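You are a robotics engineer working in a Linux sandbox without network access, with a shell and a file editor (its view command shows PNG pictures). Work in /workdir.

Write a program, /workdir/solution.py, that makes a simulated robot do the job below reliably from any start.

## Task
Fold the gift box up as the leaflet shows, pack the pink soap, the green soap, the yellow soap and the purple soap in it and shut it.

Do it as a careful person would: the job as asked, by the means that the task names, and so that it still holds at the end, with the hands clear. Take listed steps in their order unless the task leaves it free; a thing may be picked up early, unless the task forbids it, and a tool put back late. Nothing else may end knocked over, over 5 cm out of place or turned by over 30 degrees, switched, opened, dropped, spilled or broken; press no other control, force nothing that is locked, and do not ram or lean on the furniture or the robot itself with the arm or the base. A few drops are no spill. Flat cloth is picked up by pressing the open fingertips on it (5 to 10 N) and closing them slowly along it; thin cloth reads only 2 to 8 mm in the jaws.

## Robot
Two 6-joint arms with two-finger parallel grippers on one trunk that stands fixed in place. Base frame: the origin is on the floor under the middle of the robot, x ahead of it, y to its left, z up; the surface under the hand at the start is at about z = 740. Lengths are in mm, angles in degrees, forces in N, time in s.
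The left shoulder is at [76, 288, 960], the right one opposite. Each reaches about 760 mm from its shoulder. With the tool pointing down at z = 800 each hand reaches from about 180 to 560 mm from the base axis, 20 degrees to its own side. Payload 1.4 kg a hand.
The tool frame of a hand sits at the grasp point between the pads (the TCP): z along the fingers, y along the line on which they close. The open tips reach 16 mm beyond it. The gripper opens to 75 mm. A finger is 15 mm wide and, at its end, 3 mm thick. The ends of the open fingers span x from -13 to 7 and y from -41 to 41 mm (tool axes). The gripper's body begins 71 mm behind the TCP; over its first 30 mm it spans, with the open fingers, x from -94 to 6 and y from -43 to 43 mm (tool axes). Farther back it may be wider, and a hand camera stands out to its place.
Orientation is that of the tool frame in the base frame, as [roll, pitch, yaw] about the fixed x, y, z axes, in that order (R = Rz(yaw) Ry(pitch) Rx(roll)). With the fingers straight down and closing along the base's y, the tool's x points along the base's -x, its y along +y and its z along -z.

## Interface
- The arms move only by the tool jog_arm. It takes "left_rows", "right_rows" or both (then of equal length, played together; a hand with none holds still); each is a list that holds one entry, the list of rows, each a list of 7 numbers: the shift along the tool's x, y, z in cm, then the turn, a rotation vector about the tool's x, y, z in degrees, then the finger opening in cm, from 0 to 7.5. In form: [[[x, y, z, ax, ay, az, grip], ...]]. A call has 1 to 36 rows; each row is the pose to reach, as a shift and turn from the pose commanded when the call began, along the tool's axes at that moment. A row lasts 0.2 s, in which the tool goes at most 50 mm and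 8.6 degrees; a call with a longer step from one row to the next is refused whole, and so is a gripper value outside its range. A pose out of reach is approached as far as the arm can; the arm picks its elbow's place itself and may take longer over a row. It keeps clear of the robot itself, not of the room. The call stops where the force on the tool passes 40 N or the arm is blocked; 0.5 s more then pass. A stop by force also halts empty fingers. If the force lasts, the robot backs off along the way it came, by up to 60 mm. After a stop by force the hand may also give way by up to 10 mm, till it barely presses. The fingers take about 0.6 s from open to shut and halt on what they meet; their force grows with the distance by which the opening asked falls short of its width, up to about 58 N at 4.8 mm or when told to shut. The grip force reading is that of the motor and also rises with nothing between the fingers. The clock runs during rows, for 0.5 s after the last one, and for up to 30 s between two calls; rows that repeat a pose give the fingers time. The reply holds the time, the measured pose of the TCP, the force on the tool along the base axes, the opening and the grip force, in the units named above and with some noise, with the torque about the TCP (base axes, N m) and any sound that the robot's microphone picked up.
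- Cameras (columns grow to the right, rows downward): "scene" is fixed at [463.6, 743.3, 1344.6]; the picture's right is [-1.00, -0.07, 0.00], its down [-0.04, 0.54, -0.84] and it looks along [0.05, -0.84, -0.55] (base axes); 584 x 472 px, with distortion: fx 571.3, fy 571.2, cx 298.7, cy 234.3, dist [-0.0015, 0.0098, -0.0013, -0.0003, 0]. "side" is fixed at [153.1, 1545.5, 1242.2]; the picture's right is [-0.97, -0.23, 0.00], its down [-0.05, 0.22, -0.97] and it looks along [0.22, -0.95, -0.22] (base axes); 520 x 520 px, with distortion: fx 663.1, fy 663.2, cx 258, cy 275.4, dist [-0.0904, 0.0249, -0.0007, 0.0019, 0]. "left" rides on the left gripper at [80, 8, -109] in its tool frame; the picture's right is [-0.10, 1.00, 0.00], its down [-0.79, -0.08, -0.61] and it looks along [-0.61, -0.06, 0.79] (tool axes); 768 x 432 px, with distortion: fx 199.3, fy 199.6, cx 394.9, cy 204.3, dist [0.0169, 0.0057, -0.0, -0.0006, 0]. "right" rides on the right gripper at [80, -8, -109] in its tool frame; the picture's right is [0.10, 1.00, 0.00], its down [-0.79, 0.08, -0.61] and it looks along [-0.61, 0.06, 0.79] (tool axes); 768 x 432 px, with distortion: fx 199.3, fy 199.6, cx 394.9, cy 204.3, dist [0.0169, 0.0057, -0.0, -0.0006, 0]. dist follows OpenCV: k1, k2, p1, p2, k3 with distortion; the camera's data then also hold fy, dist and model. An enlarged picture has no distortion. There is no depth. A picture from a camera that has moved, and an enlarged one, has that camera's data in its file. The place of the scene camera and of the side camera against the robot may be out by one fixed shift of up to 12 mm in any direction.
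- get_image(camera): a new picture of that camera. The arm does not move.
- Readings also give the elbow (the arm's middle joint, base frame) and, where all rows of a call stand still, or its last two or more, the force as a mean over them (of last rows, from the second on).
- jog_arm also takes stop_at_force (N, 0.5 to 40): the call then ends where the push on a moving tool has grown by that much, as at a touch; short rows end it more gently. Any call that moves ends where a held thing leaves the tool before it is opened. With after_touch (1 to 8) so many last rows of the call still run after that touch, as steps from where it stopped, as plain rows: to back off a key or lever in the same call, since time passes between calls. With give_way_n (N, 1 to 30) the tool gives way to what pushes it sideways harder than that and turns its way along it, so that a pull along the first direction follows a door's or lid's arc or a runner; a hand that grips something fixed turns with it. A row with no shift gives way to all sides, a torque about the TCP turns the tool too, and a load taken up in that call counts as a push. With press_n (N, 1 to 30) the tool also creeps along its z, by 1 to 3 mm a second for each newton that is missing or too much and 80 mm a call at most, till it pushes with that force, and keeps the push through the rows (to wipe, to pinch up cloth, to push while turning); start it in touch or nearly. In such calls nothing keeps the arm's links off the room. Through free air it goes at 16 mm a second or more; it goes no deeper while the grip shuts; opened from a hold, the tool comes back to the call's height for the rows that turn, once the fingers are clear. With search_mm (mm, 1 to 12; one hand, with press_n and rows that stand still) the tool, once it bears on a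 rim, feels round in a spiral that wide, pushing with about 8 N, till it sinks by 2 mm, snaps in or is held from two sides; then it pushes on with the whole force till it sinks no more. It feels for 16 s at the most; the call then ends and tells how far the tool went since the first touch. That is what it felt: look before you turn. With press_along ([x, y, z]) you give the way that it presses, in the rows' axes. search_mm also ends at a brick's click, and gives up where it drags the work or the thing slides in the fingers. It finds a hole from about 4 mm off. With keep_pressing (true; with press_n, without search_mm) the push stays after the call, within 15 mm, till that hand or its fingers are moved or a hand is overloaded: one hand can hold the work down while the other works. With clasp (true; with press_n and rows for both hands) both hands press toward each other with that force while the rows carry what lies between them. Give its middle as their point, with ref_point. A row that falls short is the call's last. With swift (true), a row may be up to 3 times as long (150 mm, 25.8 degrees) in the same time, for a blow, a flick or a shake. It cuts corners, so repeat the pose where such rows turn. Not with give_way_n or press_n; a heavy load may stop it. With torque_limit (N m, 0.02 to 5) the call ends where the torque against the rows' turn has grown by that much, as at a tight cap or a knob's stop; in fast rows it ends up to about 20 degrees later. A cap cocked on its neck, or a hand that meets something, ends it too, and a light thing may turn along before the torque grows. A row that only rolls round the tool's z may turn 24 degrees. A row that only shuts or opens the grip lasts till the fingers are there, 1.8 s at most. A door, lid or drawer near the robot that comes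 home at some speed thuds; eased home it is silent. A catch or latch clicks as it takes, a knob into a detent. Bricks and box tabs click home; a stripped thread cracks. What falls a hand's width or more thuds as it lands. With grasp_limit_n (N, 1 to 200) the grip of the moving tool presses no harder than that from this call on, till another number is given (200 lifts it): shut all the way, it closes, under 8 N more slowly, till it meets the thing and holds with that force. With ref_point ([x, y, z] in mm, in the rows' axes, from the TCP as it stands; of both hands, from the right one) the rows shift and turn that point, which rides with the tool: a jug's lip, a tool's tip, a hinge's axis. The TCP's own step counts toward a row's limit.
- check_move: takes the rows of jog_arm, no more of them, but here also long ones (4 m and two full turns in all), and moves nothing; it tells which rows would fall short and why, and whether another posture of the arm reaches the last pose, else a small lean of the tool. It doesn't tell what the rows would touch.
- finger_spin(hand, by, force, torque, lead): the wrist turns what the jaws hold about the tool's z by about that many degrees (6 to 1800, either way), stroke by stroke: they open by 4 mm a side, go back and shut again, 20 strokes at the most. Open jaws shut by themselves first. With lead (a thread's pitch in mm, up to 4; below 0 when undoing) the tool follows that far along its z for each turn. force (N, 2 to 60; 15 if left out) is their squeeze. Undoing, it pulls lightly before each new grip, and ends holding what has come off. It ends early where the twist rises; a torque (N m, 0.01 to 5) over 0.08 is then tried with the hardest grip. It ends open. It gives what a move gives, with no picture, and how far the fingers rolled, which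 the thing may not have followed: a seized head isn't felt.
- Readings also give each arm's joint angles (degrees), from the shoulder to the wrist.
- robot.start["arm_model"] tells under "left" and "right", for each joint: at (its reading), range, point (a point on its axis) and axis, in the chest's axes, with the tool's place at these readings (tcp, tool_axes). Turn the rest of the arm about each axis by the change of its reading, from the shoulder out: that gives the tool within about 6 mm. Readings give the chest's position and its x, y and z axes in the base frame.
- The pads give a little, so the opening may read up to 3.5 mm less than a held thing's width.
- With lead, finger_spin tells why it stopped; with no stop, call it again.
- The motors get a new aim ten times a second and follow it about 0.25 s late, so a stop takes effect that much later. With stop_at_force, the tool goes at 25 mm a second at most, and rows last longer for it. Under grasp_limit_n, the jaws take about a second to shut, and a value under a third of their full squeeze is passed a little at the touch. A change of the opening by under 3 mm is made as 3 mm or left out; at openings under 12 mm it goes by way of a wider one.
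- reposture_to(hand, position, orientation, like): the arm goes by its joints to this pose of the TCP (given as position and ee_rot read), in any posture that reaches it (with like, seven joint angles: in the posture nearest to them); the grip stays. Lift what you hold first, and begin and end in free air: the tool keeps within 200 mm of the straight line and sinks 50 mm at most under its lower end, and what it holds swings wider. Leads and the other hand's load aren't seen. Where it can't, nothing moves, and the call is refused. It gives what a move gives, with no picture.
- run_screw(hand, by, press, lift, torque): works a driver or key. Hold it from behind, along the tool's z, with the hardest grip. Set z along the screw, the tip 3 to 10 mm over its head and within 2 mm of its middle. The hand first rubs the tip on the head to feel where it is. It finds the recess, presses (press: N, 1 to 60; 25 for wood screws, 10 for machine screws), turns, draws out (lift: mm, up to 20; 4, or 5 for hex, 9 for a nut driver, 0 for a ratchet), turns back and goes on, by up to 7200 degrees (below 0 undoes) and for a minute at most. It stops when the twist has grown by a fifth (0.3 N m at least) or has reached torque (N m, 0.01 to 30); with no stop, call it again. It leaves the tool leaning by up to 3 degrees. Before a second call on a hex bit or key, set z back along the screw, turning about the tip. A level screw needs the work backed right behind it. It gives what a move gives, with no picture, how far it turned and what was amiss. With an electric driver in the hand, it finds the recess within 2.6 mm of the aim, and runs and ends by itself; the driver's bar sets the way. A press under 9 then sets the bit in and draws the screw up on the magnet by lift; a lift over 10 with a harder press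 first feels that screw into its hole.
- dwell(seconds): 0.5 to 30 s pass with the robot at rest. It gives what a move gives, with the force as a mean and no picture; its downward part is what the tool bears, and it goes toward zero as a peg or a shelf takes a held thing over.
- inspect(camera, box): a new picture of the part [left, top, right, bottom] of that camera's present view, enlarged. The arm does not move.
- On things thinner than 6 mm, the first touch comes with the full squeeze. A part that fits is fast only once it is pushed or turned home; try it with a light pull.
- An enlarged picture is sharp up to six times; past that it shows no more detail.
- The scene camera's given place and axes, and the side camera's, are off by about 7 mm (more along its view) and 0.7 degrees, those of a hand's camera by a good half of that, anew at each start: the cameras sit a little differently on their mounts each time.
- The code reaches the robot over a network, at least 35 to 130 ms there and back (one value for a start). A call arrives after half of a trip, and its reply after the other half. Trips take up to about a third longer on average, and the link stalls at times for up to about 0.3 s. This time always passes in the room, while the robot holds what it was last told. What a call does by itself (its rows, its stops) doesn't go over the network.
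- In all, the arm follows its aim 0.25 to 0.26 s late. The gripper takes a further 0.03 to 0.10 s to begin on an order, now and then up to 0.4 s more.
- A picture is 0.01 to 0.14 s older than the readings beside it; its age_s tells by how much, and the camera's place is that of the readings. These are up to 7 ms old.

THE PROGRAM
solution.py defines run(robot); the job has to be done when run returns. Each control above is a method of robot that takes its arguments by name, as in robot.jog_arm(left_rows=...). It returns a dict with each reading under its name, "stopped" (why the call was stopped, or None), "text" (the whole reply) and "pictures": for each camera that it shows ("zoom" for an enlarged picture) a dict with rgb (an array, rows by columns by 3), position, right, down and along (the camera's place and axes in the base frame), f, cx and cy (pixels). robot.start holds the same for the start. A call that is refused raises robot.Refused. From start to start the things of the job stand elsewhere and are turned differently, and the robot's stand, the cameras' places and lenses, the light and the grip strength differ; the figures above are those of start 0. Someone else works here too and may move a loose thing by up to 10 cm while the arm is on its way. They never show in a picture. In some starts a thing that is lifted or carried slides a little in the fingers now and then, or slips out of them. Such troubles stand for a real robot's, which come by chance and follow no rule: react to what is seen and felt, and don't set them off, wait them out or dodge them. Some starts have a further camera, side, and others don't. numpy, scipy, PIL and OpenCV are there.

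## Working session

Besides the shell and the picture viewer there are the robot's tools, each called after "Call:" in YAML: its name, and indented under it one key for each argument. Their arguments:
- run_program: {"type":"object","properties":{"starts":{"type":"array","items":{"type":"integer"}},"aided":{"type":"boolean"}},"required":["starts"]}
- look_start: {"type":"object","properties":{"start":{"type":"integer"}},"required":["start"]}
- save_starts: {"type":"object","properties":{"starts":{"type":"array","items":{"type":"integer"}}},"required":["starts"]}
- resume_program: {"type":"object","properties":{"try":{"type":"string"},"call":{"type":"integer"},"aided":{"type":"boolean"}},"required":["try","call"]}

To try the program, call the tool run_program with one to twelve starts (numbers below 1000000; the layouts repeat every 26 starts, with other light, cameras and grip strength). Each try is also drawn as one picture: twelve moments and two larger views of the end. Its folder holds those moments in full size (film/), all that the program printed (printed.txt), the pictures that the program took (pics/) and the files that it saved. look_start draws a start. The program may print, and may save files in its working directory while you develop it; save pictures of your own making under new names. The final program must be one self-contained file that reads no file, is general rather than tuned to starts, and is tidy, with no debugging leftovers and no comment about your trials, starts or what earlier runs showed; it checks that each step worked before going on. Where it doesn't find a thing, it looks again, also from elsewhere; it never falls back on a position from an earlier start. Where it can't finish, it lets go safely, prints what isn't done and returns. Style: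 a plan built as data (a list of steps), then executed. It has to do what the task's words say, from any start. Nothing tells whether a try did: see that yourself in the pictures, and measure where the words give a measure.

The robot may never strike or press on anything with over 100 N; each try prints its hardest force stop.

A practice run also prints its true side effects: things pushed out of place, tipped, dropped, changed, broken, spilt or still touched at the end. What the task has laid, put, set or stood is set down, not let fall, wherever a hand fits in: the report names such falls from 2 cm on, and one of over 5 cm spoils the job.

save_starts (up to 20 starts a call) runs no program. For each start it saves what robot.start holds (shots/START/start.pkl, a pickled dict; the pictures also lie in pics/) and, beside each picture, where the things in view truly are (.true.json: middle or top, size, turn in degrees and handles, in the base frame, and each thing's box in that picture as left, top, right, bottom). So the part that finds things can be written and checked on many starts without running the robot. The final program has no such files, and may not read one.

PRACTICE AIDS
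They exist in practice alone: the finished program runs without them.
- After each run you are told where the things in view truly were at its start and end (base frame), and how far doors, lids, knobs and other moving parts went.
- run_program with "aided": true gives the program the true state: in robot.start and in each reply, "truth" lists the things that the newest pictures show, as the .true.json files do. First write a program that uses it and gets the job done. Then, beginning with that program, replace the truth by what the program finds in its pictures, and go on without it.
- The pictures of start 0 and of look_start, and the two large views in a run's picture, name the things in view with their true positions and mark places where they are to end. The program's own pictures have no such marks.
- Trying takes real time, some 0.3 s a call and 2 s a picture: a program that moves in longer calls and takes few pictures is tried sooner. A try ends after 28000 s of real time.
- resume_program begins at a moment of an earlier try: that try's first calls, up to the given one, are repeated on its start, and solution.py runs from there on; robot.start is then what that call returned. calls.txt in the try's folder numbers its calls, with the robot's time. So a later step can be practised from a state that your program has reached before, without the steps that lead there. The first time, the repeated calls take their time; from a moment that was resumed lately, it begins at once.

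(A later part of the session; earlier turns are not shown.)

```bash
cd /workdir && cat src/a_geometry.py src/b_arms.py src/c_box.py
```

```text
"""Fold a roll-end gift box, pack four soaps in it and shut it.

The flat blank serves as a target to calibrate both arms and the cameras. From then on a
hinged model of the box is fitted to the pictures before and after every move. PLAN, near
the end of this file, lists the steps. Each step says when it counts as done and in which
ways the hands could do it; the box is slid to a better place when none is in reach.

The joints are soft, so every pose that is asked for also names the force that the hand
is to exert there, and the command is placed that much beyond it.

Lengths are in mm, angles in degrees, forces in N and torques in N m. The box frame has
its origin under the middle of the base, x to the right side and y toward the lid.
"""
import itertools
from collections import Counter
from contextlib import suppress
from dataclasses import dataclass, field, replace

import cv2
import numpy as np
from scipy import ndimage, sparse
from scipy.optimize import least_squares
from scipy.sparse.csgraph import dijkstra
from scipy.spatial.transform import Rotation


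class Setback(Exception):
    """A move did not go as planned; the step may be tried again."""


class Stuck(Exception):
    """The job cannot be carried on."""


# ---------------------------------------------------------------- geometry

TABLE = 740.0
X, Y, UP = np.eye(3)
ZERO = np.zeros(3)
DOWN = np.diag([-1.0, 1.0, -1.0])  # tool axes with the fingers down, closing along y
TIP = np.array([0.0, 0.0, 16.0])  # the end of the fingers in the tool frame


def vec(*values):
    return np.array(values, float)


def norm(v):
    return np.linalg.norm(v, axis=-1)


def cos_sin(angle):
    return np.cos(np.radians(angle)), np.sin(np.radians(angle))


def rot(vector):
    """Rotation matrix of a rotation vector."""
    return cv2.Rodrigues(np.radians(np.asarray(vector, float)))[0]


def rotation_vector(matrix):
    return Rotation.from_matrix(matrix).as_rotvec(degrees=True)


def wrapped(angle):
    return (angle + 180) % 360 - 180


def tool_axes(fingers, closing):
    """Tool axes from the direction of the fingers and the line on which they close."""
    z = fingers / norm(fingers)
    y = closing - z * (closing @ z)
    y = y / norm(y)
    return np.stack([np.cross(y, z), y, z], axis=1)


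def leaning(toward, lean, closing, tilt=0):
    """Axes of a hand that closes along one azimuth, with its top leaning toward another.

    tilt then swings it about its closing line.
    """
    c, s = cos_sin(toward)
    return rot(vec(-s, c, 0) * lean) @ rot(UP * (closing - 90)) @ DOWN @ rot(Y * tilt)


def placement(pose):
    """Origin and axes of one or many poses (x, y, yaw) on the table."""
    pose = np.asarray(pose, float)
    c, s = cos_sin(pose[..., 2])
    zero = np.zeros_like(c)
    axes = np.stack([c, -s, zero, s, c, zero, zero, zero, zero + 1], -1)
    return pose * [1, 1, 0] + UP * TABLE, axes.reshape(c.shape + (3, 3))


@dataclass(frozen=True, eq=False)
class Aim:
    """A hand with its tool point `at` on `point`, exerting a force and a torque there."""
    point: np.ndarray
    axes: np.ndarray
    gap: float = 0.0
    at: np.ndarray = field(default_factory=TIP.copy)
    force: np.ndarray = field(default_factory=ZERO.copy)
    torque: np.ndarray = field(default_factory=ZERO.copy)

    @property
    def tcp(self):
        return self.point - self.axes @ self.at

    def but(self, **changes):
        return replace(self, **changes)

    def shifted(self, shift):
        return self.but(point=self.point + shift)

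    def drawn_back(self, distance):
        return self.shifted(-distance * self.axes[:, 2])

    def unloaded(self):
        return self.but(force=ZERO, torque=ZERO)

    def placed(self, origin, axes):
        """The same aim seen from outside the frame that it was given in."""
        return Aim(origin + axes @ self.point, axes @ self.axes, self.gap, self.at,
                   axes @ self.force, axes @ self.torque)

    def flipped(self, flip=True):
        """The same fingertips with the hand turned half round."""
        signs = vec(-1, -1, 1) if flip else 1
        return self.but(axes=self.axes * signs, at=self.at * signs)

    def toward(self, other, part):
        def mix(name):
            return getattr(self, name) * (1 - part) + getattr(other, name) * part

        axes = self.axes @ rot(rotation_vector(self.axes.T @ other.axes) * part)
        gap = mix('gap') if other.gap else 0.0
        return Aim(mix('point'), axes, gap, mix('at'), mix('force'), mix('torque'))


# ---------------------------------------------------------------- arms

LIMITS = np.array([[-148, 173], [-88, 118], [22, 175], [-88, 88], [2, 178], [-118, 118]])
UPPER_ARM, FOREARM, WRIST_LINK, ELBOW_BEND = 264.0, 252.3, 74.2, 13.76
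WRIST = vec(-44.2, 0, -166.1)  # the wrist's middle in the tool frame
SERVO_GIVE = np.degrees(1 / vec(78, 78, 78, 10.5, 10.5, 10.5))  # degrees per N m, as read
HIDDEN_GIVE = vec(0.05, 0.05, 0.05, 0.7, 0.6, 0.5)  # degrees per N m that no reading shows
FRICTION = vec(0.12, 0.35, 0.3, 0.22, 0.22, 0.2)  # how far friction leaves a joint short
MAX_LEAD, MAX_TWIST = 105.0, 23.0  # a command farther from the hand reads as a blocked arm
TRUNK = 170.0  # the hands stay ahead of this x
COMFORT = 12.0  # spare degrees, or spare pairs of mm, beyond which no pose is preferred

# An arm's errors, their usual values and their spread: joint offsets, sag under its own
# weight (degrees per N m), and shift and turn of its camera and of its foot.
USUAL_ERRORS = np.array([[0] * 6, [0, 0.05, -0.03, 0.6, 0.7, 0], [0] * 6, [0, 0, 0, 0, -0.7, 0]])
ERROR_SPREAD = np.array([[1, 1, 1, 2.5, 2.5, 2.5], [0.01, 0.03, 0.05, 0.25, 0.25, 0.1],
                         [4, 4, 4, 0.25, 0.25, 0.25], [6, 3, 2, 0.3, 0.5, 0.01]])

# Corners of a hand's body and camera in the tool frame.
HULL = np.array([(x, side * width, z) for side in (-1, 1) for x, width, z in (
    (102, 25, -90), (102, 25, -130), (-94, 55, -71), (8, 55, -71), (-44, 40, -200))], float)


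def hand_balls(gap):
    """Balls (x, y, z, radius) that cover a hand, in the tool frame."""
    fingers = [(x, y + gap / 2, z, r) for x, y, z, r in (
        (0, 1, 8, 8), (-11, 3, -12, 17), (-24, 7, -38, 27), (-68, 8, -66, 24), (-14, 8, -66, 22))]
    paired = fingers + [(-72, 30, -84, 22), (-14, 30, -84, 22)]
    single = [(-44, 0, -80, 26), (-44, 0, -120, 40), (-44, 0, -166, 44), (30, 0, -115, 20), (80, 0, -109, 30)]
    return np.array([(x, side * y, z, r) for x, y, z, r in paired for side in (-1, 1)] + single)


def placed_balls(aim):
    balls = hand_balls(aim.gap)
    return np.c_[balls[:, :3] @ aim.axes.T + aim.tcp, balls[:, 3]]


def apart(first, second):
    """The distance between two sets of balls."""
    centres = norm(first[:, None, :3] - second[None, :, :3])
    return (centres - first[:, None, 3] - second[None, :, 3]).min()


class Arm:
    """One arm's kinematics, its calibration and what it was last told."""

    def __init__(self, name, start):
        self.name = name
        self.side = 1 if name == 'right' else -1
        self.base = vec(60, -300 * self.side, 960)
        self.offset, self.sag, self.mount, self.foot = USUAL_ERRORS
        self.heading = np.zeros(6)
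        self.read(start)
        eye, axes = camera_pose(start['pictures'][name])
        tcp, tool = self.reading
        self.camera = tool.T @ (eye - tcp), tool.T @ axes
        self.aim = Aim(tcp, tool, self.gap, ZERO)
        self.resume()

    def read(self, reply):
        tool = Rotation.from_euler('xyz', reply[self.name + '_ee_rot'], degrees=True)
        self.reading = vec(*reply[self.name + '_position']), tool.as_matrix()
        self.joints = self.inverse(*self.reading)
        self.gap = min(75.0, max(0.0, reply[self.name + '_finger_gap']))
        self.push = -vec(*reply[self.name + '_ft_force'])

    def resume(self):
        """Go on from where the hand is, after the robot has dropped its command."""
        self.command = self.reading
        self.aim = self.aim.unloaded()
        self.aim = self.actual().but(gap=self.gap)

    def forward(self, joints):
        """Joint points, joint axes, TCP and tool axes for one or many sets of joint angles."""
        q = np.radians(joints)[..., None]
        yaw = self.side * q[..., 0, :]
        out, across = np.cos(yaw) * X + np.sin(yaw) * Y, np.cos(yaw) * Y - np.sin(yaw) * X

        def along(pitch):
            return np.sin(pitch) * out + np.cos(pitch) * UP

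        pitch = q[..., 1, :] + q[..., 2, :] + q[..., 3, :]
        shoulder = self.base + 20 * out
        elbow = shoulder + UPPER_ARM * along(q[..., 1, :])
        fore = elbow + FOREARM * along(q[..., 1, :] + q[..., 2, :] - np.radians(ELBOW_BEND))
        wrist = fore + WRIST_LINK * along(pitch)
        unrolled = along(pitch + np.pi / 2)
        z = along(pitch) * np.sin(q[..., 4, :]) + self.side * across * np.cos(q[..., 4, :])
        roll = self.side * q[..., 5, :]
        x = unrolled * np.cos(roll) + np.cross(z, unrolled) * np.sin(roll)
        tool = np.stack([x, np.cross(z, x), z], -1)
        points = np.stack([shoulder - 20 * out, shoulder, elbow, fore, wrist, wrist], -2)
        axes = np.stack([self.side * UP + 0 * out, across, across, across,
                         self.side * unrolled, self.side * z], -2)
        return points, axes, wrist - tool @ WRIST, tool

    def inverse(self, tcp, tool):
        """Elbow-up joint angles; out of reach, the elbow's angle falls below its limit."""
        wrist = tcp + tool @ WRIST - self.base
        yaw = np.arctan2(wrist[..., 1], wrist[..., 0])
        c, s = np.cos(yaw), np.sin(yaw)
        z = tool[..., 2]
        pitch = np.arctan2(z[..., 0] * c + z[..., 1] * s, z[..., 2]) % (2 * np.pi)
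        sideways = np.arcsin(np.clip(z[..., 1] * c - z[..., 0] * s, -1, 1))
        out = norm(wrist[..., :2]) - 20 - WRIST_LINK * np.sin(pitch)
        up = wrist[..., 2] - WRIST_LINK * np.cos(pitch)
        fold = (out ** 2 + up ** 2 - UPPER_ARM ** 2 - FOREARM ** 2) / (2 * UPPER_ARM * FOREARM)
        bend = np.arccos(np.clip(fold, -1, 1))
        shoulder = np.arctan2(out, up) - np.arctan2(FOREARM * np.sin(bend),
                                                    UPPER_ARM + FOREARM * np.cos(bend))
        elbow = bend + np.radians(ELBOW_BEND) - np.maximum(fold - 1, 0)
        unrolled = np.stack([np.cos(pitch) * c, np.cos(pitch) * s, -np.sin(pitch)], -1)
        roll = np.arctan2((np.cross(unrolled, tool[..., 0]) * z).sum(-1),
                          (unrolled * tool[..., 0]).sum(-1))
        return np.degrees(np.stack([self.side * yaw, shoulder, elbow, pitch - shoulder - elbow,
                                    np.pi / 2 - self.side * sideways, self.side * roll], -1))

    def weight(self, joints):
        """The torque of the arm's own weight at each joint."""
        points, axes, tcp, tool = self.forward(joints)
        upper, fore, wrist = np.moveaxis((points[..., 1:4, :] + points[..., 2:5, :]) / 2, -2, 0)
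        torque = 0
        for last, middle, newtons in ((1, upper, 11.8), (2, fore, 9.3), (3, wrist, 4.4),
                                      (5, tcp + tool @ vec(-44, 0, -110), 8.8)):
            moment = np.cross(middle[..., None, :] - points, -UP * newtons / 1000)
            torque = torque + (moment * axes).sum(-1) * (np.arange(6) <= last)
        return torque

    def load(self, joints, aim):
        """The joint torques with which the hand exerts an aim's force and torque."""
        points, axes, _, _ = self.forward(joints)
        moment = np.cross(aim.point[..., None, :] - points, aim.force[..., None, :]) / 1000
        return ((moment + aim.torque[..., None, :]) * axes).sum(-1)

    def true_pose(self, joints, load=0):
        """Where the tool truly is when the joints read so."""
        tcp, tool = self.forward(joints + self.offset + self.sag * self.weight(joints)
                                 - HIDDEN_GIVE * load)[2:]
        tilt = rot(self.foot[3:])
        return self.base + self.foot[:3] + tilt @ (tcp - self.base), tilt @ tool

    def joints_behind(self, picture):
        """What the joints read when the hand's camera took a picture."""
        eye, axes = camera_pose(picture)
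        tool = axes @ self.camera[1].T
        return self.inverse(eye - tool @ self.camera[0], tool)

    def true_camera(self, joints):
        tcp, tool = self.true_pose(joints, self.load(joints, self.aim))
        eye, axes = self.camera
        return tcp + tool @ (eye + self.mount[:3]), tool @ rot(self.mount[3:]) @ axes

    def actual(self, at=None):
        """The present aim, moved to where the hand has truly got to."""
        tcp, tool = self.true_pose(self.joints, self.load(self.joints, self.aim))
        at = self.aim.at if at is None else at
        return self.aim.but(point=tcp + tool @ at, axes=tool, at=at)

    def spare(self, aim):
        """How well one or many aims suit the arm: the least of its margins, at most COMFORT."""
        joints = self.inverse(aim.tcp, aim.axes)
        states = [(joints - self.offset, aim.tcp, aim.axes)]
        margins = [np.full(joints.shape[:-1], COMFORT)]
        if aim.force.any():
            told = joints + self.load(joints, aim) * (SERVO_GIVE + HIDDEN_GIVE)
            states.append((told - self.offset, *self.forward(told)[2:]))
            margins.append((MAX_LEAD + 8 - norm(states[1][1] - aim.tcp)) / 2)
        for angles, tcp, tool in states:
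            margins.append(np.minimum(angles - LIMITS[:, 0], LIMITS[:, 1] - angles).min(-1))
            margins.append((tcp[..., 0] + (tool[..., 0, :] @ HULL.T).min(-1) - TRUNK) / 2)
        return np.min(margins, axis=0)

    def balls(self, aim):
        """Balls that cover the whole arm at an aim."""
        points, axes, _, _ = self.forward(self.inverse(aim.tcp, aim.axes))
        links = [(*(points[link] + (points[link + 1] - points[link]) * k / count), radius)
                 for link, radius, count in ((1, 48, 6), (2, 48, 6), (3, 48, 2))
                 for k in range(count)]
        motor = (*(points[4] - 60 * self.side * axes[4]), 44)
        return np.vstack([links, motor, placed_balls(aim)])

    def joints_at(self, aim):
        """What the joints read at an aim, and the torques they bear there."""
        tilt = rot(self.foot[3:]).T
        aim = aim.placed(self.base - tilt @ (self.base + self.foot[:3]), tilt)
        joints = self.inverse(aim.tcp, aim.axes)
        load = self.load(joints, aim)
        return joints - self.offset - self.sag * self.weight(joints) + HIDDEN_GIVE * load, load

    def aim_at(self, joints, gap=75.0):
        return Aim(*self.forward(joints)[2:], gap, ZERO)

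    def arc(self, goal, height):
        """A way to a goal: up to a height over the table, across by the joints and down."""
        def lifted(aim):
            for rise in np.arange(TABLE + height - aim.point[2], 0, -10):
                if self.spare(aim.shifted(UP * rise)) > 2:
                    return aim.shifted(UP * rise)
            return aim

        ends = [lifted(aim) for aim in (self.aim.unloaded(), goal)]
        first, last = (self.inverse(aim.tcp, aim.axes) for aim in ends)
        across = []
        for joints in np.linspace(first, last, 3 + int(abs(last - first).max() / 12))[1:-1]:
            while self.forward(joints)[2][2] < TABLE + height + TIP[2]:
                joints[1] -= 1
            aim = self.aim_at(joints, goal.gap)
            rearmost = aim.tcp[0] + (HULL @ aim.axes[0]).min()
            across.append(aim.shifted(X * max(0, TRUNK + 6 - rearmost)))
        return [ends[0], *across, ends[1], goal]

    def commands(self, way, step, turn):
        """Poses to command, one a row, that take the hand through the aims of a way."""
        poses = []
        before, _ = self.joints_at(self.aim.unloaded())
        for goal in way:
            start = self.aim
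            count = max(1, norm(goal.point - start.tcp - start.axes @ goal.at) / step,
                        norm(rotation_vector(start.axes.T @ goal.axes)) / turn,
                        norm(goal.force - start.force) / 7,
                        abs(goal.gap - start.gap) / step / 1.2 if goal.gap else 0)
            for part in np.linspace(0, 1, int(np.ceil(count)) + 1)[1:]:
                aim = start.toward(goal, part)
                free, _ = self.joints_at(aim.unloaded())
                beyond = np.maximum(LIMITS[:, 0] - free, free - LIMITS[:, 1]).max()
                if beyond > (8 if aim.force.any() else 30):
                    raise Setback(f'a pose is out of reach of the {self.name} arm')
                self.heading = np.where(abs(free - before) > 0.03, np.sign(free - before),
                                        self.heading)
                before = free
                lead = self.load(free + self.offset, aim) * (SERVO_GIVE + HIDDEN_GIVE)
                (here, there), (tool, turned) = self.forward(np.stack([free, free + lead]))[2:]
                lead /= max(1, norm(there - here) / MAX_LEAD,
                            norm(rotation_vector(tool.T @ turned)) / MAX_TWIST)
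                told = free + lead + FRICTION * self.heading
                told = np.clip(told, LIMITS[:, 0] - 1, LIMITS[:, 1] + 1)
                poses.append((*self.forward(told)[2:], aim.gap))
            self.aim = goal
        return self.within_row_limits(poses)

    def within_row_limits(self, poses):
        rows = []
        tcp, tool = self.command
        for next_tcp, next_tool, gap in poses:
            turn = rotation_vector(tool.T @ next_tool)
            count = int(max(norm(next_tcp - tcp) / 47, norm(turn) / 8.2)) + 1
            rows += [(tcp + (next_tcp - tcp) * k / count, tool @ rot(turn * k / count), gap)
                     for k in range(1, count + 1)]
            tcp, tool = next_tcp, next_tool
        return rows


class Body:
    """The robot's two arms, moved by aims in the base frame."""

    def __init__(self, robot):
        self.robot = robot
        self.arms = [Arm(name, robot.start) for name in ('left', 'right')]
        self.clicks = 0

    def other(self, arm):
        return self.arms[arm is self.arms[0]]

    def take_in(self, reply):
        for arm in self.arms:
            arm.read(reply)
        heard = reply['text'].partition('heard:')[2].partition('\n')[0]
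        self.clicks += heard.count('click')
        dev.reply(self, reply)  #D

    def wait(self, seconds):
        self.take_in(self.robot.dwell(seconds=seconds))

    def move(self, ways, step=12, turn=5, **options):
        """Take the hands through their ways together, by so many mm and degrees a row."""
        aims = {arm: arm.aim for arm in ways}
        try:
            rows = {arm: arm.commands(way, step, turn) for arm, way in ways.items()}
        except Setback:
            for arm in ways:
                arm.aim = aims[arm]
            raise
        length = max(map(len, rows.values()))
        for first in range(0, length, 36):
            for arm, poses in rows.items():
                part = (poses + poses[-1:] * (length - len(poses)))[first:first + 36]
                tcp, tool = arm.command
                options[arm.name + '_rows'] = [[
                    [*(tool.T @ (p - tcp) / 10).tolist(), *rotation_vector(tool.T @ r).tolist(),
                     float(np.clip(gap, 0, 75)) / 10] for p, r, gap in part]]
                arm.command = part[-1][:2]
            reply = self.robot.jog_arm(**options)
            self.take_in(reply)
            if reply['stopped'] or 'out of reach' in reply['text']:
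                for arm in ways:
                    arm.resume()
                raise Setback(f"the arm stopped ({reply['stopped'] or 'out of reach'})")

    def settle(self, arm):
        """In free air, make up for what friction has left over."""
        for _ in range(3):
            if norm(arm.actual().point - arm.aim.point) < 1.8:
                break
            arm.command = arm.forward(arm.joints + FRICTION * arm.heading)[2:]
            short = arm.joints_at(arm.aim)[0] - arm.joints
            arm.heading = np.where(abs(short) > 0.15, np.sign(short), arm.heading)
            self.move({arm: [arm.aim] * 2})
        dev.log('    settled', arm.name, _, arm.actual().point - arm.aim.point)  #D

    def let_go(self, arm, gap):
        """Ease off where the hand has got to, open it so wide and draw it back."""
        for opening in (arm.aim.gap, gap):
            arm.aim = arm.aim.but(point=arm.actual(TIP).point, at=TIP, axes=arm.actual().axes)
            options = {'grasp_limit_n': 200} if opening == gap else {}
            self.move({arm: [arm.aim.unloaded().but(gap=opening)]}, **options)
        self.move({arm: [arm.aim.drawn_back(50)]}, step=25)


# ---------------------------------------------------------------- the box

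CARD = 2.8
RIM = 51.0  # the height of the rolled front wall


def mirrored(outline):
    return [(-x, y) for x, y in outline[::-1]]


def symmetric(half):
    return half + mirrored(half)


SIDE = [(86.5, -59), (134.7, -59), (134.7, 59), (86.5, 59)]
FRONT_EAR = [(89.9, -59), (89.9, -118.7), (122.9, -118.7), (132.8, -98.7), (132.8, -59)]
BACK_EAR = [(132.8, 59), (132.8, 94.1), (122.9, 113.8), (89.9, 113.8), (89.9, 59)]
WING = [(82, 116.4), (89.5, 117.8), (97.9, 123), (106.2, 131.8), (114.2, 144.1),
        (122.2, 160.4), (122.2, 201), (82, 216.8)]
SLOT = [(29.3, -57.6), (29.3, -53.1), (66, -53.1), (66, -57.6)]

# name: (the panel it hangs on, a point of its crease, the crease's axis, its flat outline)
PANELS = {
    'base': (None, ZERO, X, symmetric([(86.5, -61.6), (86.5, 61.6)])),
    'front wall': ('base', -61.6 * Y, -X, symmetric([(88.1, -110.3), (88.1, -66), (86.6, -61.6)])),
    'wall top': ('front wall', -109.7 * Y, -X, symmetric([(83.7, -116.5), (84, -110.3)])),
    'inner wall': ('wall top', -116.5 * Y, -X, symmetric([
        (31, -163.5), (32.8, -166.5), (63.6, -166.5), (65.3, -163.5), (81, -163.5),
        (83.7, -116.5)])),
    'back wall': ('base', 61.6 * Y, X, symmetric([(86.6, 61.6), (86.6, 110.6)])),
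    'lid': ('back wall', 109.6 * Y, X, symmetric([(83, 110.6), (83, 223.6)])),
    'flap': ('lid', 222.6 * Y, X, symmetric([(77.3, 223.6), (65.7, 262.9)])),
    'right side': ('base', 86.5 * X, -Y, SIDE),
    'left side': ('base', -86.5 * X, Y, mirrored(SIDE)),
    'right front ear': ('right side', -58.3 * Y, -X, FRONT_EAR),
    'left front ear': ('left side', -58.3 * Y, -X, mirrored(FRONT_EAR)),
    'right back ear': ('right side', 58.1 * Y, X, BACK_EAR),
    'left back ear': ('left side', 58.1 * Y, X, mirrored(BACK_EAR)),
    'right wing': ('lid', 81.9 * X, -Y, WING),
    'left wing': ('lid', -81.9 * X, Y, mirrored(WING)),
}
NAMES = list(PANELS)
INDEX = {name: k for k, name in enumerate(NAMES)}
OUTLINES = [np.array([(x, y, 0) for x, y in panel[3]]) for panel in PANELS.values()]
CREASE_POINTS = np.array([panel[1] for panel in PANELS.values()])
CREASE_AXES = np.array([panel[2] for panel in PANELS.values()])


def ancestry():
    """Which creases (columns) move each panel (rows)."""
    moved = np.zeros((len(NAMES), len(NAMES)), bool)
    for k, (parent, *_) in enumerate(PANELS.values()):
        if parent:
            moved[k] = moved[INDEX[parent]]
            moved[k, k] = True
    return moved


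def blank_chart():
    """The panel at each quarter millimetre of the flat blank, or -1."""
    chart = np.full((2400, 1200), -1, np.int16)
    for k, outline in enumerate(OUTLINES):
        cv2.fillPoly(chart, [np.rint(outline[:, :2] * 4 + [600, 1200]).astype(np.int32)], k)
    return chart


MOVED_BY = ancestry()
CHART = blank_chart()


def panel_at(flat):
    column = np.clip(flat[..., 0] * 4 + 600.5, 0, 1199).astype(int)
    return CHART[np.clip(flat[..., 1] * 4 + 1200.5, 0, 2399).astype(int), column]


def edge_samples(spacing=4.0):
    """Points along all edges: their panel, flat place, outward direction and neighbour."""
    slots = [(0, np.array([(x, y, 0) for x, y in slot])) for slot in (SLOT, mirrored(SLOT))]
    samples = []
    for k, outline in [*enumerate(OUTLINES), *slots]:
        for start, end in zip(outline, np.roll(outline, -1, axis=0)):
            length = norm(end - start)
            along = (end - start) / length
            out = np.cross(along, UP)
            count = int((length - 1) / spacing)
            for part in (np.arange(count) + 0.5) / max(count, 1):
                point = start + along * (1.5 + part * (length - 3))
                beyond = int(panel_at(point + out * 1.2))
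                samples.append((k, point, out, -1 if beyond == k else beyond))
    return [np.array(column) for column in zip(*samples)]


EDGE_PANEL, EDGE_POINT, EDGE_OUT, EDGE_NEIGHBOUR = edge_samples()


def face_samples(spacing=14):
    """Points all over the blank and their panels."""
    flat = np.array([(x, y, 0.0) for x in range(-133, 134, spacing)
                     for y in range(-160, 262, spacing)])
    panel = panel_at(flat)
    return panel[panel >= 0], flat[panel >= 0]


FACE_PANEL, FACE_POINT = face_samples()


def folded(angles):
    """Axes and origin of each panel in the box frame; flat points lie in the card's middle."""
    axes, origins = [np.eye(3)], [UP * CARD / 2]
    for name in NAMES[1:]:
        parent, point, axis, _ = PANELS[name]
        turn = rot(axis * angles.get(name, 0.0))
        axes.append(axes[INDEX[parent]] @ turn)
        origins.append(origins[INDEX[parent]] + axes[INDEX[parent]] @ (point - turn @ point))
    return np.array(axes), np.array(origins)


def panel_frame(angles, name):
    axes, origins = folded(angles)
    return axes[INDEX[name]], origins[INDEX[name]]


@dataclass(frozen=True, eq=False)
class Box:
    """Where the box lies (x, y, yaw) and how far each crease is folded."""
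    pose: np.ndarray
    angles: dict

    def bent(self, angles):
        return Box(self.pose, {**self.angles, **angles})

    def panels(self):
        origin, turn = placement(self.pose)
        axes, origins = folded(self.angles)
        return turn @ axes, origins @ turn.T + origin

    def points(self):
        """Points along all edges and over all faces."""
        axes, origins = self.panels()
        panel, flat = np.r_[EDGE_PANEL[::3], FACE_PANEL], np.r_[EDGE_POINT[::3], FACE_POINT]
        return np.einsum('nij,nj->ni', axes[panel], flat) + origins[panel]

    def distance(self, other):
        """How far the card's farthest points lie from where they do at the other pose."""
        shift = self.pose - other.pose
        return norm(shift[:2]) + 3 * abs(wrapped(shift[2]))
```

```bash
cd /workdir && cat src/f_work.py src/g_planner.py src/z_plan.py src/e_table.py
```

```text
# ---------------------------------------------------------------- looking and getting about

FLAT = dict.fromkeys(NAMES, 0.0)
ROUGH, CALIBRATED = (12, 3.0), (1.5, 0.2)  # the slack of a hand's camera
PARKING = [vec(out, *reach, lean, roll) for out in (-60, -40, -22)  # joint angles
           for reach in ((10, 92, 68), (-14, 118, 66)) for lean in (90, 115)
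           for roll in range(-90, 91, 45)]


class Sighting:
    """Where a hand's camera was seen to be against the blank, and what the joints read."""

    def __init__(self, arm, view, pose, information):
        self.arm, self.joints = arm, arm.joints
        self.eye, self.axes, self.pose = view.eye, view.axes, pose
        spread = np.linalg.inv(information + np.eye(6) / 100) + np.diag([0.4] * 3 + [0.01] * 3)
        self.whiten = np.linalg.inv(np.linalg.cholesky(spread))

    def miss(self, pose):
        """By how many standard deviations the arm's model misses it if the blank lies so."""
        eye, axes = self.arm.true_camera(self.joints)
        (origin, turn), (seen_origin, seen_turn) = placement(pose), placement(self.pose)
        back = seen_turn @ turn.T
        return self.whiten @ np.r_[seen_origin + back @ (eye - origin) - self.eye,
                                   rotation_vector(back @ axes @ self.axes.T)]


class Workplace(Body):
    """The robot, with what it knows of the box and the table."""

    def __init__(self, robot):
        super().__init__(robot)
        pictures = robot.start['pictures']
        self.lenses = {name: {**picture, 'rgb': picture['rgb'][..., :0]}
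                       for name, picture in pictures.items()}
        self.scene, self.scene_slack = camera_pose(pictures['scene']), (7, 0.7)
        self.hand_slack = ROUGH
        self.box = self.table = None
        self.parked = set()
        self.tries, self.setbacks = Counter(), Counter()

    def camera(self, arm=None, aim=None):
        """The scene camera, or an arm's camera as it stands or would stand at an aim."""
        if not arm:
            return Camera(self.lenses['scene'], *self.scene)
        joints = arm.joints_at(aim)[0] if aim else arm.joints
        return Camera(self.lenses[arm.name], *arm.true_camera(joints))

    def view(self, arm=None, points=None):
        """A picture from an arm's or the scene camera, framing some points if it sees them."""
        camera = self.camera(arm)
        balls = np.vstack([each.balls(each.actual().but(gap=each.gap)) for each in self.arms])
        low, high = ZERO[:2], camera.size
        if points is not None:
            pixels = camera.pixels(points[camera.sees(points, balls)])
            if len(pixels) < 0.08 * len(points):
                return None
            margin = 15 + 0.12 * np.ptp(pixels, axis=0).max()
            low, high = np.maximum(pixels.min(0) - margin, 0), np.minimum(pixels.max(0) + margin, high)
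        reply = self.robot.inspect(camera=arm.name if arm else 'scene',
                                   box=[int(edge) for edge in (*low, *high)])
        picture = reply['pictures']['zoom']
        if arm:
            view = View(picture, *arm.true_camera(arm.joints_behind(picture)), balls, self.hand_slack)
        else:
            view = View(picture, *self.scene, balls, self.scene_slack)
        dev.view(self, view, arm, picture, balls)  #D
        return view

    def views(self, points=None):
        return [view for arm in (None, *self.arms) if (view := self.view(arm, points))]

    def clearance(self, arm, aim):
        """How far an arm at an aim stays from the other, its limits, the box and all around."""
        other, balls = self.other(arm), arm.balls(aim)
        gaps = [apart(balls, other.balls(other.aim)), 8 * (arm.spare(aim) + 2)]
        if self.table:
            gaps.append(self.table.clearance(balls[:, :3], balls[:, 3]).min())
            gaps.append(apart(balls, np.pad(self.box.points(), ((0, 0), (0, 1)))))
        return min(gaps)

    def travel(self, arm, goal):
        """Take a hand through free air to a goal, as clear of everything as its ends allow."""
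        def clearance(way):
            halves = [start.toward(end, 0.5) for start, end in zip(way[1:-3], way[2:-2])]
            return min(self.clearance(arm, aim) for aim in way[1:-2] + halves)

        options = []
        for height in (60, 85, 120, 160, 210, 260):
            way = arm.arc(goal, height)
            options.append((clearance(way), way))
            if options[-1][0] > 20:
                break
        room, way = max(options, key=lambda option: option[0])
        if room < min(0, self.clearance(arm, arm.aim), self.clearance(arm, goal)) - 6:
            raise Setback(f'the {arm.name} hand has no free way')
        self.parked.discard(arm.name)
        self.move({arm: way + [goal]}, step=40, turn=7.5)

    def park(self, *arms):
        """Put arms aside where they hide least from the scene camera and see most themselves."""
        points = self.box.points() if self.box else MAP[45:75:4, 90:150:4].reshape(-1, 3)

        def merit(arm, aim):
            balls = arm.balls(aim)
            return (2 * self.camera().sees(points, balls).mean()
                    + self.camera(arm, aim).sees(points, balls).mean()
                    + min(self.clearance(arm, aim), 40) / 10)

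        for arm in sorted(arms, key=lambda arm: -arm.aim.point[2]):
            if arm.name not in self.parked:
                self.travel(arm, max(map(arm.aim_at, PARKING), key=lambda aim: merit(arm, aim)))
                self.parked.add(arm.name)

    def withdraw(self):
        """Let go of whatever the hands touch and put the arms aside, as far as that goes."""
        for arm in self.arms:
            with suppress(Setback):
                if self.table and arm.name not in self.parked:
                    self.let_go(arm, min(75, arm.gap + 25))
        for arm in self.arms * 2:
            with suppress(Setback):
                self.park(arm)

    def viewpoints(self, arm, points, count, seed=0):
        """Unlike poses from which a hand's camera sees the points well, in a short round."""
        poses = []
        for values in np.random.default_rng(seed).uniform(
                [280, -250, 805, 0, 0, 0], [580, 450, 920, 360, 35, 360], (2000, 6)):
            aim = Aim(values[:3], leaning(*values[3:]), 75)
            if arm.spare(aim) > 8 and self.clearance(arm, aim) > 35:
                camera = self.camera(arm, aim)
                seen = camera.sees(points, arm.balls(aim)).mean()
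                poses.append((seen - norm(camera.eye - points.mean(0)) / 700, arm.joints_at(aim)[0]))
        poses = [joints for _, joints in sorted(poses, key=lambda pose: -pose[0])[:6 * count]]
        chosen = [arm.joints]
        for _ in range(min(count, len(poses))):
            distances = norm((np.array(poses)[:, None] - chosen) * [2, 1.5, 1.5, 1.5, 1.5, 0.5])
            chosen.append(poses.pop(distances.min(1).argmax()))
        here, aims = chosen.pop(0), []
        while chosen:
            here = chosen.pop(abs(np.array(chosen) - here).max(1).argmin())
            aims.append(arm.aim_at(here))
        return aims

    def look_from_elsewhere(self, points, seed):
        arm = min(self.arms, key=lambda arm: norm(arm.base - points.mean(0)))
        self.park(self.other(arm))
        for aim in self.viewpoints(arm, points, 1, seed):
            self.travel(arm, aim)

    def look(self, *loose, moving_on=True):
        """Bring the box's model up to date; loose names the creases that may have moved far.

        If the pictures leave doubt, the hands make room and look from other sides.
        """
        for attempt in range(5):
            views = self.views(self.box.points() if attempt < 2 else None)
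            box, sure = tracked(self.box, views, loose)
            if not sure and attempt > 1:
                box, sure = tracked(searched(self.box.angles, views)[0], views, loose)
            dev.looked(self, box, sure, views, loose)  #D
            if sure or not moving_on:
                self.box = box
                return sure
            if attempt == 0:
                self.park(*self.arms)
            else:
                self.look_from_elsewhere(self.box.points(), attempt)
        raise Stuck('the box cannot be made out')

    def survey(self):
        """Find the flat blank and chart the table around it."""
        views = self.views()
        box, _ = refined(searched(FLAT, views)[0], views, COARSE)
        due, shown = support(box, views)
        if shown.sum() < max(100, 0.5 * due.sum()):
            self.parked.clear()
            self.park(*self.arms)
            raise Setback('the blank is not in sight')
        self.box, self.table = box, Table(views, box)

    def sightings(self, arm, views):
        """Look at the blank from many sides; each view gives the camera's place against it."""
        found = []
        for aim in self.viewpoints(arm, self.box.points(), 12):
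            try:
                self.travel(arm, aim)
            except Setback:
                continue
            view = self.view(arm)
            box, information = refined(slid(self.box, [view], 24), [view], COARSE)
            due, shown = support(box, [view])
            if shown.sum() > max(80, 0.65 * due.sum()):
                found.append(Sighting(arm, view, box.pose, information))
                views.append(view)
        self.park(arm)
        if len(found) < 6:
            raise Setback(f'the {arm.name} camera saw the blank too seldom')
        return found

    def calibrate(self):
        """Find the errors of both arms and of the scene camera from pictures of the blank."""
        def misses(values):
            for arm, errors in zip(self.arms, values[3:].reshape(2, 4, 6)):
                arm.offset, arm.sag, arm.mount, arm.foot = USUAL_ERRORS + ERROR_SPREAD * errors
            pose = self.box.pose + values[:3]
            return np.r_[values[3:], np.ravel([sighting.miss(pose) for sighting in found])]

        self.survey()
        self.park(*self.arms)
        views = []
        found = self.sightings(self.arms[0], views) + self.sightings(self.arms[1], views)
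        values = least_squares(misses, np.zeros(51), loss='soft_l1', f_scale=2).x
        good = norm(misses(values)[48:].reshape(-1, 6)) < 6
        dev.log('calibrated', self.box.pose + values[:3] - dev.truth_pose(), len(found), np.sort(norm(misses(values)[48:].reshape(-1, 6)))[[len(found) // 2, -3, -2, -1]], 'worst', abs(values[3:]).max(), abs(values[3:]).argmax())  #D
        found = list(itertools.compress(found, good))
        values = least_squares(misses, values).x
        misses(values)
        for arm in self.arms:
            arm.aim = arm.actual()
        if np.count_nonzero(~good) > 2:
            raise Setback('the blank has moved meanwhile')
        self.box, self.hand_slack = Box(self.box.pose + values[:3], FLAT), CALIBRATED
        for view, sighting in zip(itertools.compress(views, good), found):
            view.eye, view.axes = sighting.arm.true_camera(sighting.joints)
        self.calibrate_scene()
        self.table = Table([*itertools.compress(views, good), *self.views()], self.box)

    def get_ready(self):
        for _ in range(3):
            with suppress(Setback):
                return self.calibrate()
        raise Stuck('the blank cannot be made out')

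    def calibrate_scene(self):
        view = self.view(None, self.box.points())
        if view:
            refined(self.box, [view], COARSE, pose_slack=0.01)
            due, shown = support(self.box, [view])
            dev.log('scene', view.eye - self.scene[0], due.sum(), shown.sum())  #D
            if shown.sum() > max(150, 0.6 * due.sum()):
                self.scene, self.scene_slack = (view.eye, view.axes), (1.0, 0.05)


# ---------------------------------------------------------------- choosing how and where

DOABLE, FAIR, GOOD = 3.0, 4.5, 8.0  # the rating that will do, and those the box is moved for
GRID = np.stack(np.mgrid[260:661:20, -140:421:20, -180:180:10], -1).astype(float)
NEW_GRIP = 300.0  # taking hold of the box counts as much as sliding it this far


@dataclass(frozen=True, eq=False)
class Way:
    """How a hand could do its part of a step.

    aims are its most telling poses in the box frame, the first of them in free air.
    From detail the step makes all the others.
    """
    cost: float
    aims: list
    detail: tuple


class Hand:
    """An arm that does its part of a step, with aims given in the box frame."""

    def __init__(self, work, arm, way):
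        self.work, self.arm, self.way = work, arm, way
        self.frame = placement(work.box.pose)

    def placed(self, aims):
        return [aim.placed(*self.frame) for aim in aims]

    def follow(self, *aims, **options):
        self.work.move({self.arm: self.placed(aims)}, **options)

    def follow_with(self, other, others_aims, *aims, **options):
        ways = {self.arm: self.placed(aims), other.arm: other.placed(others_aims)}
        self.work.move(ways, **options)

    def tie(self, aim, turn=False):
        """Move the frame so that the hand is at this aim just where it has got to."""
        actual = self.arm.actual(aim.at)
        axes = actual.axes @ aim.axes.T if turn else self.frame[1]
        self.frame = actual.point - axes @ aim.point, axes
        self.arm.aim = actual if turn else actual.but(axes=self.arm.aim.axes)

    def grasp(self, aim):
        """Take a wall of the box between the fingers."""
        self.follow(aim.but(gap=self.arm.aim.gap))
        self.follow(*[aim] * 4, grasp_limit_n=45)

    def let_go(self, gap=30.0):
        self.work.let_go(self.arm, gap)


def rating(work, arm, way, poses):
    """How well a way suits an arm with the box at each of some poses."""
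    values = np.full(len(poses), COMFORT)
    for aim in way.aims[::-1]:
        alive = np.flatnonzero(values > 0)
        if alive.size:
            origin, axes = placement(poses[alive])
            balls = placed_balls(aim)
            middles = origin[:, None] + balls[:, :3] @ np.swapaxes(axes, 1, 2)
            margins = [values[alive], arm.spare(aim.placed(origin, axes)),
                       work.table.clearance(middles, balls[:, 3]).min(1) / 2]
            if aim.force[2] < 0:
                margins.append(work.table.footing(middles[:, :2]).min(1) / 2)
            values[alive] = np.min(margins, axis=0)
    return values


def clear_ways(box, ways):
    """The ways on which the hand's body comes up to the box without touching it."""
    points = np.pad(Box(ZERO, box.angles).points() - UP * TABLE, ((0, 0), (0, 1)))
    return [way for way in ways
            if all(apart(placed_balls(aim)[6:], points) > 0 for aim in way.aims[:2])]


def castings(work, step):
    """Each choice of arms for a step, as a list of (arm, the ways of its part)."""
    for parts in step.options(work):
        parts = [clear_ways(work.box, ways) for ways in parts]
        if all(parts):
            for arms in itertools.permutations(work.arms, len(parts)):
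                yield list(zip(arms, parts))


def best_ways(work, step, pose, least):
    """The best list of (arm, way) for a step with the box at a pose, or None."""
    best, best_value = None, -np.inf
    for casting in castings(work, step):
        ranked = []
        for arm, ways in casting:
            rated = [(value - way.cost, arm, way) for way in ways
                     if (value := rating(work, arm, way, pose[None])[0]) >= least]
            ranked.append([(value, (arm, way), np.vstack([
                arm.balls(aim.placed(*placement(pose))) for aim in way.aims]))
                for value, arm, way in sorted(rated, key=lambda entry: -entry[0])[:7]])
        for entries in itertools.product(*ranked):
            values, choice, balls = zip(*entries)
            room = min(apart(*balls) / 2, 20) if len(balls) == 2 else 20
            if room >= least and sum(values) + room / 2 > best_value:
                best, best_value = choice, sum(values) + room / 2
    return best


def suitability(work, step, poses, least):
    """At which poses of the box each hand of a step has a way that is rated so well."""
    suited = np.zeros(len(poses), bool)
    for casting in castings(work, step):
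        alive = ~suited
        if len(casting) == 2:
            alive &= casting[0][0].side * cos_sin(poses[:, 2])[0] > 0.2
        for arm, ways in casting:
            wanting = alive.copy()
            for way in sorted(ways, key=lambda way: way.cost)[:40]:
                wanting[wanting] = rating(work, arm, way, poses[wanting]) < least
            alive &= ~wanting
        suited |= alive
    return suited


def tolls(work, poses, start):
    """What it costs to slide the box through each pose; infinite where it must not be."""
    points = Box(ZERO, work.box.angles).points()[::4] - UP * TABLE
    origins, axes = placement(poses)
    points = origins[:, None] + points @ np.swapaxes(axes, 1, 2)
    room = work.table.clearance(points).min(1)
    footing = work.table.footing(origins)
    overhang = (work.table.footing(points) < 0).mean(1)
    allowed = (room >= min(10, room[start])) & (footing >= min(70, footing[start]))
    return np.where(allowed, 1 + np.maximum(30 - room, 0) / 6 + 4 * overhang, np.inf)


def slides(toll, turning):
    """All slides between neighbouring poses of the grid: from, to and at what cost."""
    index = np.arange(toll.size).reshape(GRID.shape[:3])
    padded = np.pad(index, ((1, 1), (1, 1), (0, 0)), mode='edge')
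    edges = []
    for step in itertools.product((-1, 0, 1), (-1, 0, 1), (-1, 0, 1) if turning else (0,)):
        target = np.roll(padded, step, (0, 1, 2))[1:-1, 1:-1].ravel()
        cost = (toll + toll[target]) / 2 * (norm(vec(20, 20, 22) * step) + 1)
        edges.append(np.c_[index.ravel(), target, cost][np.isfinite(cost)])
    return np.unique(np.vstack(edges), axis=0).T


def first_leg(work, steps, mover, least):
    """Find the best place for some steps, and the first hold on the way there.

    Gives the arm, its way and the poses through which it is to slide the box, or None.
    """
    poses = GRID.reshape(-1, 3)
    start = norm(poses - vec(*work.box.pose[:2], wrapped(work.box.pose[2]))).argmin()
    poses = poses + work.box.pose - poses[start]
    toll = tolls(work, poses, start)
    allowed = np.flatnonzero(np.isfinite(toll))
    sources, targets, costs = slides(toll, mover.turning)
    holds = [(arm, way) for (arm, ways), in castings(work, mover) for way in ways]
    edges = []
    for layer, (arm, way) in enumerate(holds, 1):
        rated = np.zeros(len(poses))
        rated[allowed] = rating(work, arm, way, poses[allowed])
        held = np.flatnonzero((rated > least) | (rated > DOABLE) & (norm(poses - poses[start]) < 40))
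        inside = np.isin(sources, held) & np.isin(targets, held)
        shift = layer * len(poses)
        price = NEW_GRIP / 2 + 8 * (way.cost + COMFORT - rated[held])
        edges += [np.c_[sources + shift, targets + shift, costs][inside], np.c_[held, held + shift, price]]
    sources, targets, costs = np.vstack(edges).T
    size = (len(holds) + 1) * len(poses)
    graph = sparse.csr_matrix((costs, (sources.astype(int), targets.astype(int))), (size, size))
    costs, before = dijkstra(graph, False, start, True)
    goals = np.flatnonzero(np.isfinite(costs[:len(poses)]) & (costs[:len(poses)] > 0))
    count = np.zeros(len(poses))
    count[goals] = sum(suitability(work, step, poses[goals], least).astype(int) for step in steps)
    around = ndimage.uniform_filter(count.reshape(GRID.shape[:3]), 3, mode=('nearest', 'nearest', 'wrap'))
    goals = np.flatnonzero(count)
    values = costs[goals] + 100 * toll[goals] - NEW_GRIP * around.ravel()[goals]
    refused = []
    for goal in goals[values.argsort()]:
        if len(refused) > 25 or any(norm(poses[goal] - pose) < 35 for pose in refused):
            continue
        if any(best_ways(work, step, poses[goal], least) for step in steps):
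            path = [goal]
            while path[0] != start:
                path.insert(0, before[path[0]])
            leg = np.array(list(itertools.takewhile(lambda node: node >= len(poses), path[1:])))
            dev.log('  route to', poses[goal], 'holds', sum(node < len(poses) for node in path) - 1, 'suits', count[goal], 'of', len(goals), 'refused', len(refused))  #D
            return *holds[leg[0] // len(poses) - 1], poses[leg % len(poses)]
        refused.append(poses[goal])
    return None


# ---------------------------------------------------------------- the plan

# The stages come in this order; the steps within one stage may come in any.
PLAN = [
    [Pinch(name, along=0, length=48.2, squeeze=13.5, over=142, rest=74)
     for name in ('left side', 'right side')],
    [Ear(name) for name in ('left front ear', 'right front ear', 'left back ear', 'right back ear')],
    [Roll()],
    [Lock()],
    [Pinch(name, along=180, length=40.3, squeeze=12, over=162, rest=86)
     for name in ('left wing', 'right wing')],
    [Pinch('flap', along=0, length=40.3, squeeze=16.5, over=100, rest=45)],
    [BackWall()],
    [Shut()],
]
MOST_TRIES, MOST_SETBACKS = 12, 6


def attempt(work, step, choice):
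    """Bring the hands up to the box, make sure that it still lies so, and do the step."""
    planned = work.box
    hands = [Hand(work, arm, way) for arm, way in choice]
    work.park(*(work.arms if len(hands) == 2 else [work.other(hands[0].arm)]))
    for hand in hands:
        dev.log('  way', hand.arm.name, [d for d in hand.way.detail if np.isscalar(d)], 'cost', float(hand.way.cost), 'rating', rating(work, hand.arm, hand.way, work.box.pose[None]))  #D
        work.travel(hand.arm, *hand.placed(hand.way.aims[:1]))
    if not work.look(moving_on=False) or work.box.distance(planned) > 20:
        raise Setback('the box is not where it was')
    hands = [Hand(work, arm, way) for arm, way in choice]
    for hand in hands:
        hand.follow(hand.way.aims[0])
        work.settle(hand.arm)
    step.act(work, *hands)
    work.tries[step] += 1
    work.look(*step.loose)


def next_move(work, steps):
    """One of the steps and how to do it, or else a slide toward a place where one can be done."""
    for step in steps:
        step.prepare(work)
        if choice := best_ways(work, step, work.box.pose, DOABLE):
            return step, choice
    turning = max(work.box.angles['left side'], work.box.angles['right side']) > 55
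    for least in (GOOD, FAIR):
        if leg := first_leg(work, steps, Slide(turning), least):
            arm, way, poses = leg
            return Slide(turning, poses), [(arm, way)]
    raise Setback('there is no good place for the box')


def complete(work, stage):
    """Work at a stage until the pictures show all its steps done."""
    for _ in range(MOST_TRIES * (len(stage) + 1)):
        steps = [step for step in stage if not step.done(work)]
        if not steps:
            return
        step = steps[0]
        if work.tries[step] >= MOST_TRIES or work.setbacks[step] >= MOST_SETBACKS:
            break
        try:
            step, choice = next_move(work, steps)
            dev.step(work, step)  #D
            attempt(work, step, choice)
        except Setback as setback:
            dev.log('SETBACK', setback)  #D
            work.setbacks[step if step in stage else steps[0]] += 1
            work.withdraw()
            work.look(*step.loose)
    raise Stuck(f'it did not work to {step}')


def run(robot):
    dev.take(robot.start.get('truth'))  #D
    work, left = Workplace(robot), list(PLAN)
    try:
        work.get_ready()
        while left:
            dev.mark(work, len(PLAN) - len(left))  #D
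            complete(work, left[0])
            left.pop(0)
    except (Stuck, Setback, robot.Refused) as trouble:
        dev.log('STUCK', trouble)  #D
        print(f'Stopped: {trouble}. Not done: ' + ', '.join(str(step) for stage in left for step in stage))
    work.withdraw()


# ---------------------------------------------------------------- the table

CELL = 6.0
MAP_CORNER = vec(100, -560, TABLE)
MAP = MAP_CORNER + CELL * np.dstack([*np.mgrid[:150, :220], np.zeros((150, 220))])


def cell_of(points):
    """Indices of the map's cells, and of their layers if heights are given."""
    count = points.shape[-1]
    index = np.rint((points - MAP_CORNER[:count]) / CELL).astype(int)
    return tuple(np.moveaxis(np.clip(index, 0, [149, 219, 69][:count]), -1, 0))


class Table:
    """Where the mat is bare, where it ends and how high other things on it may stand."""

    def __init__(self, views, box):
        seen, green, bright = np.zeros((3, *MAP.shape[:2]))
        for view in views:
            pixels = view.pixels(MAP)
            shown = view.covers(MAP) & (sample(view.clear, pixels) > 0.99)
            shown &= view.eye[2] - TABLE > 0.35 * norm(MAP - view.eye)
            red, middle, blue = np.moveaxis(sample(view.rgb, pixels), 2, 0)
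            mat = shown & (middle > 1.2 * red + 2) & (middle > blue)
            if mat.any():
                seen += shown
                green += mat
                bright += shown & (red > 1.15 * np.median(middle[mat]))
        under = np.zeros(seen.shape, bool)
        under[cell_of(box.points()[:, :2])] = True
        under = ndimage.binary_dilation(under, iterations=3)
        bare = ndimage.binary_opening(green > 0.3 * seen)
        patches, _ = ndimage.label(bare | under)
        bare &= patches == np.median(patches[under])
        top = np.zeros(seen.shape, np.uint8)
        cv2.fillConvexPoly(top, cv2.convexHull(cv2.findNonZero(bare.astype(np.uint8))), 1)
        self.inland = CELL * (ndimage.distance_transform_edt(top)
                              - ndimage.distance_transform_edt(1 - top)) + 12
        before = (np.cumsum(top, axis=0) < 3) & top.any(0) & (MAP[..., 0] > TRUNK - 20)
        taken = ndimage.binary_opening(~(bare | under | before), border_value=1)
        tall = ndimage.binary_closing(taken & (bright > 0.4 * seen), iterations=2)
        self.height = taken * (24 + 2 * CELL * ndimage.distance_transform_edt(tall))
        self.room = CELL * ndimage.distance_transform_edt(
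            CELL * np.arange(70) >= self.height[..., None]).astype(np.float32)

    def footing(self, points):
        """How far some points lie within the table's edge."""
        return self.inland[cell_of(points[..., :2])]

    def clearance(self, points, radius=0):
        """How far some balls stay from everything on the table but the box."""
        return self.room[cell_of(points)] - radius
```

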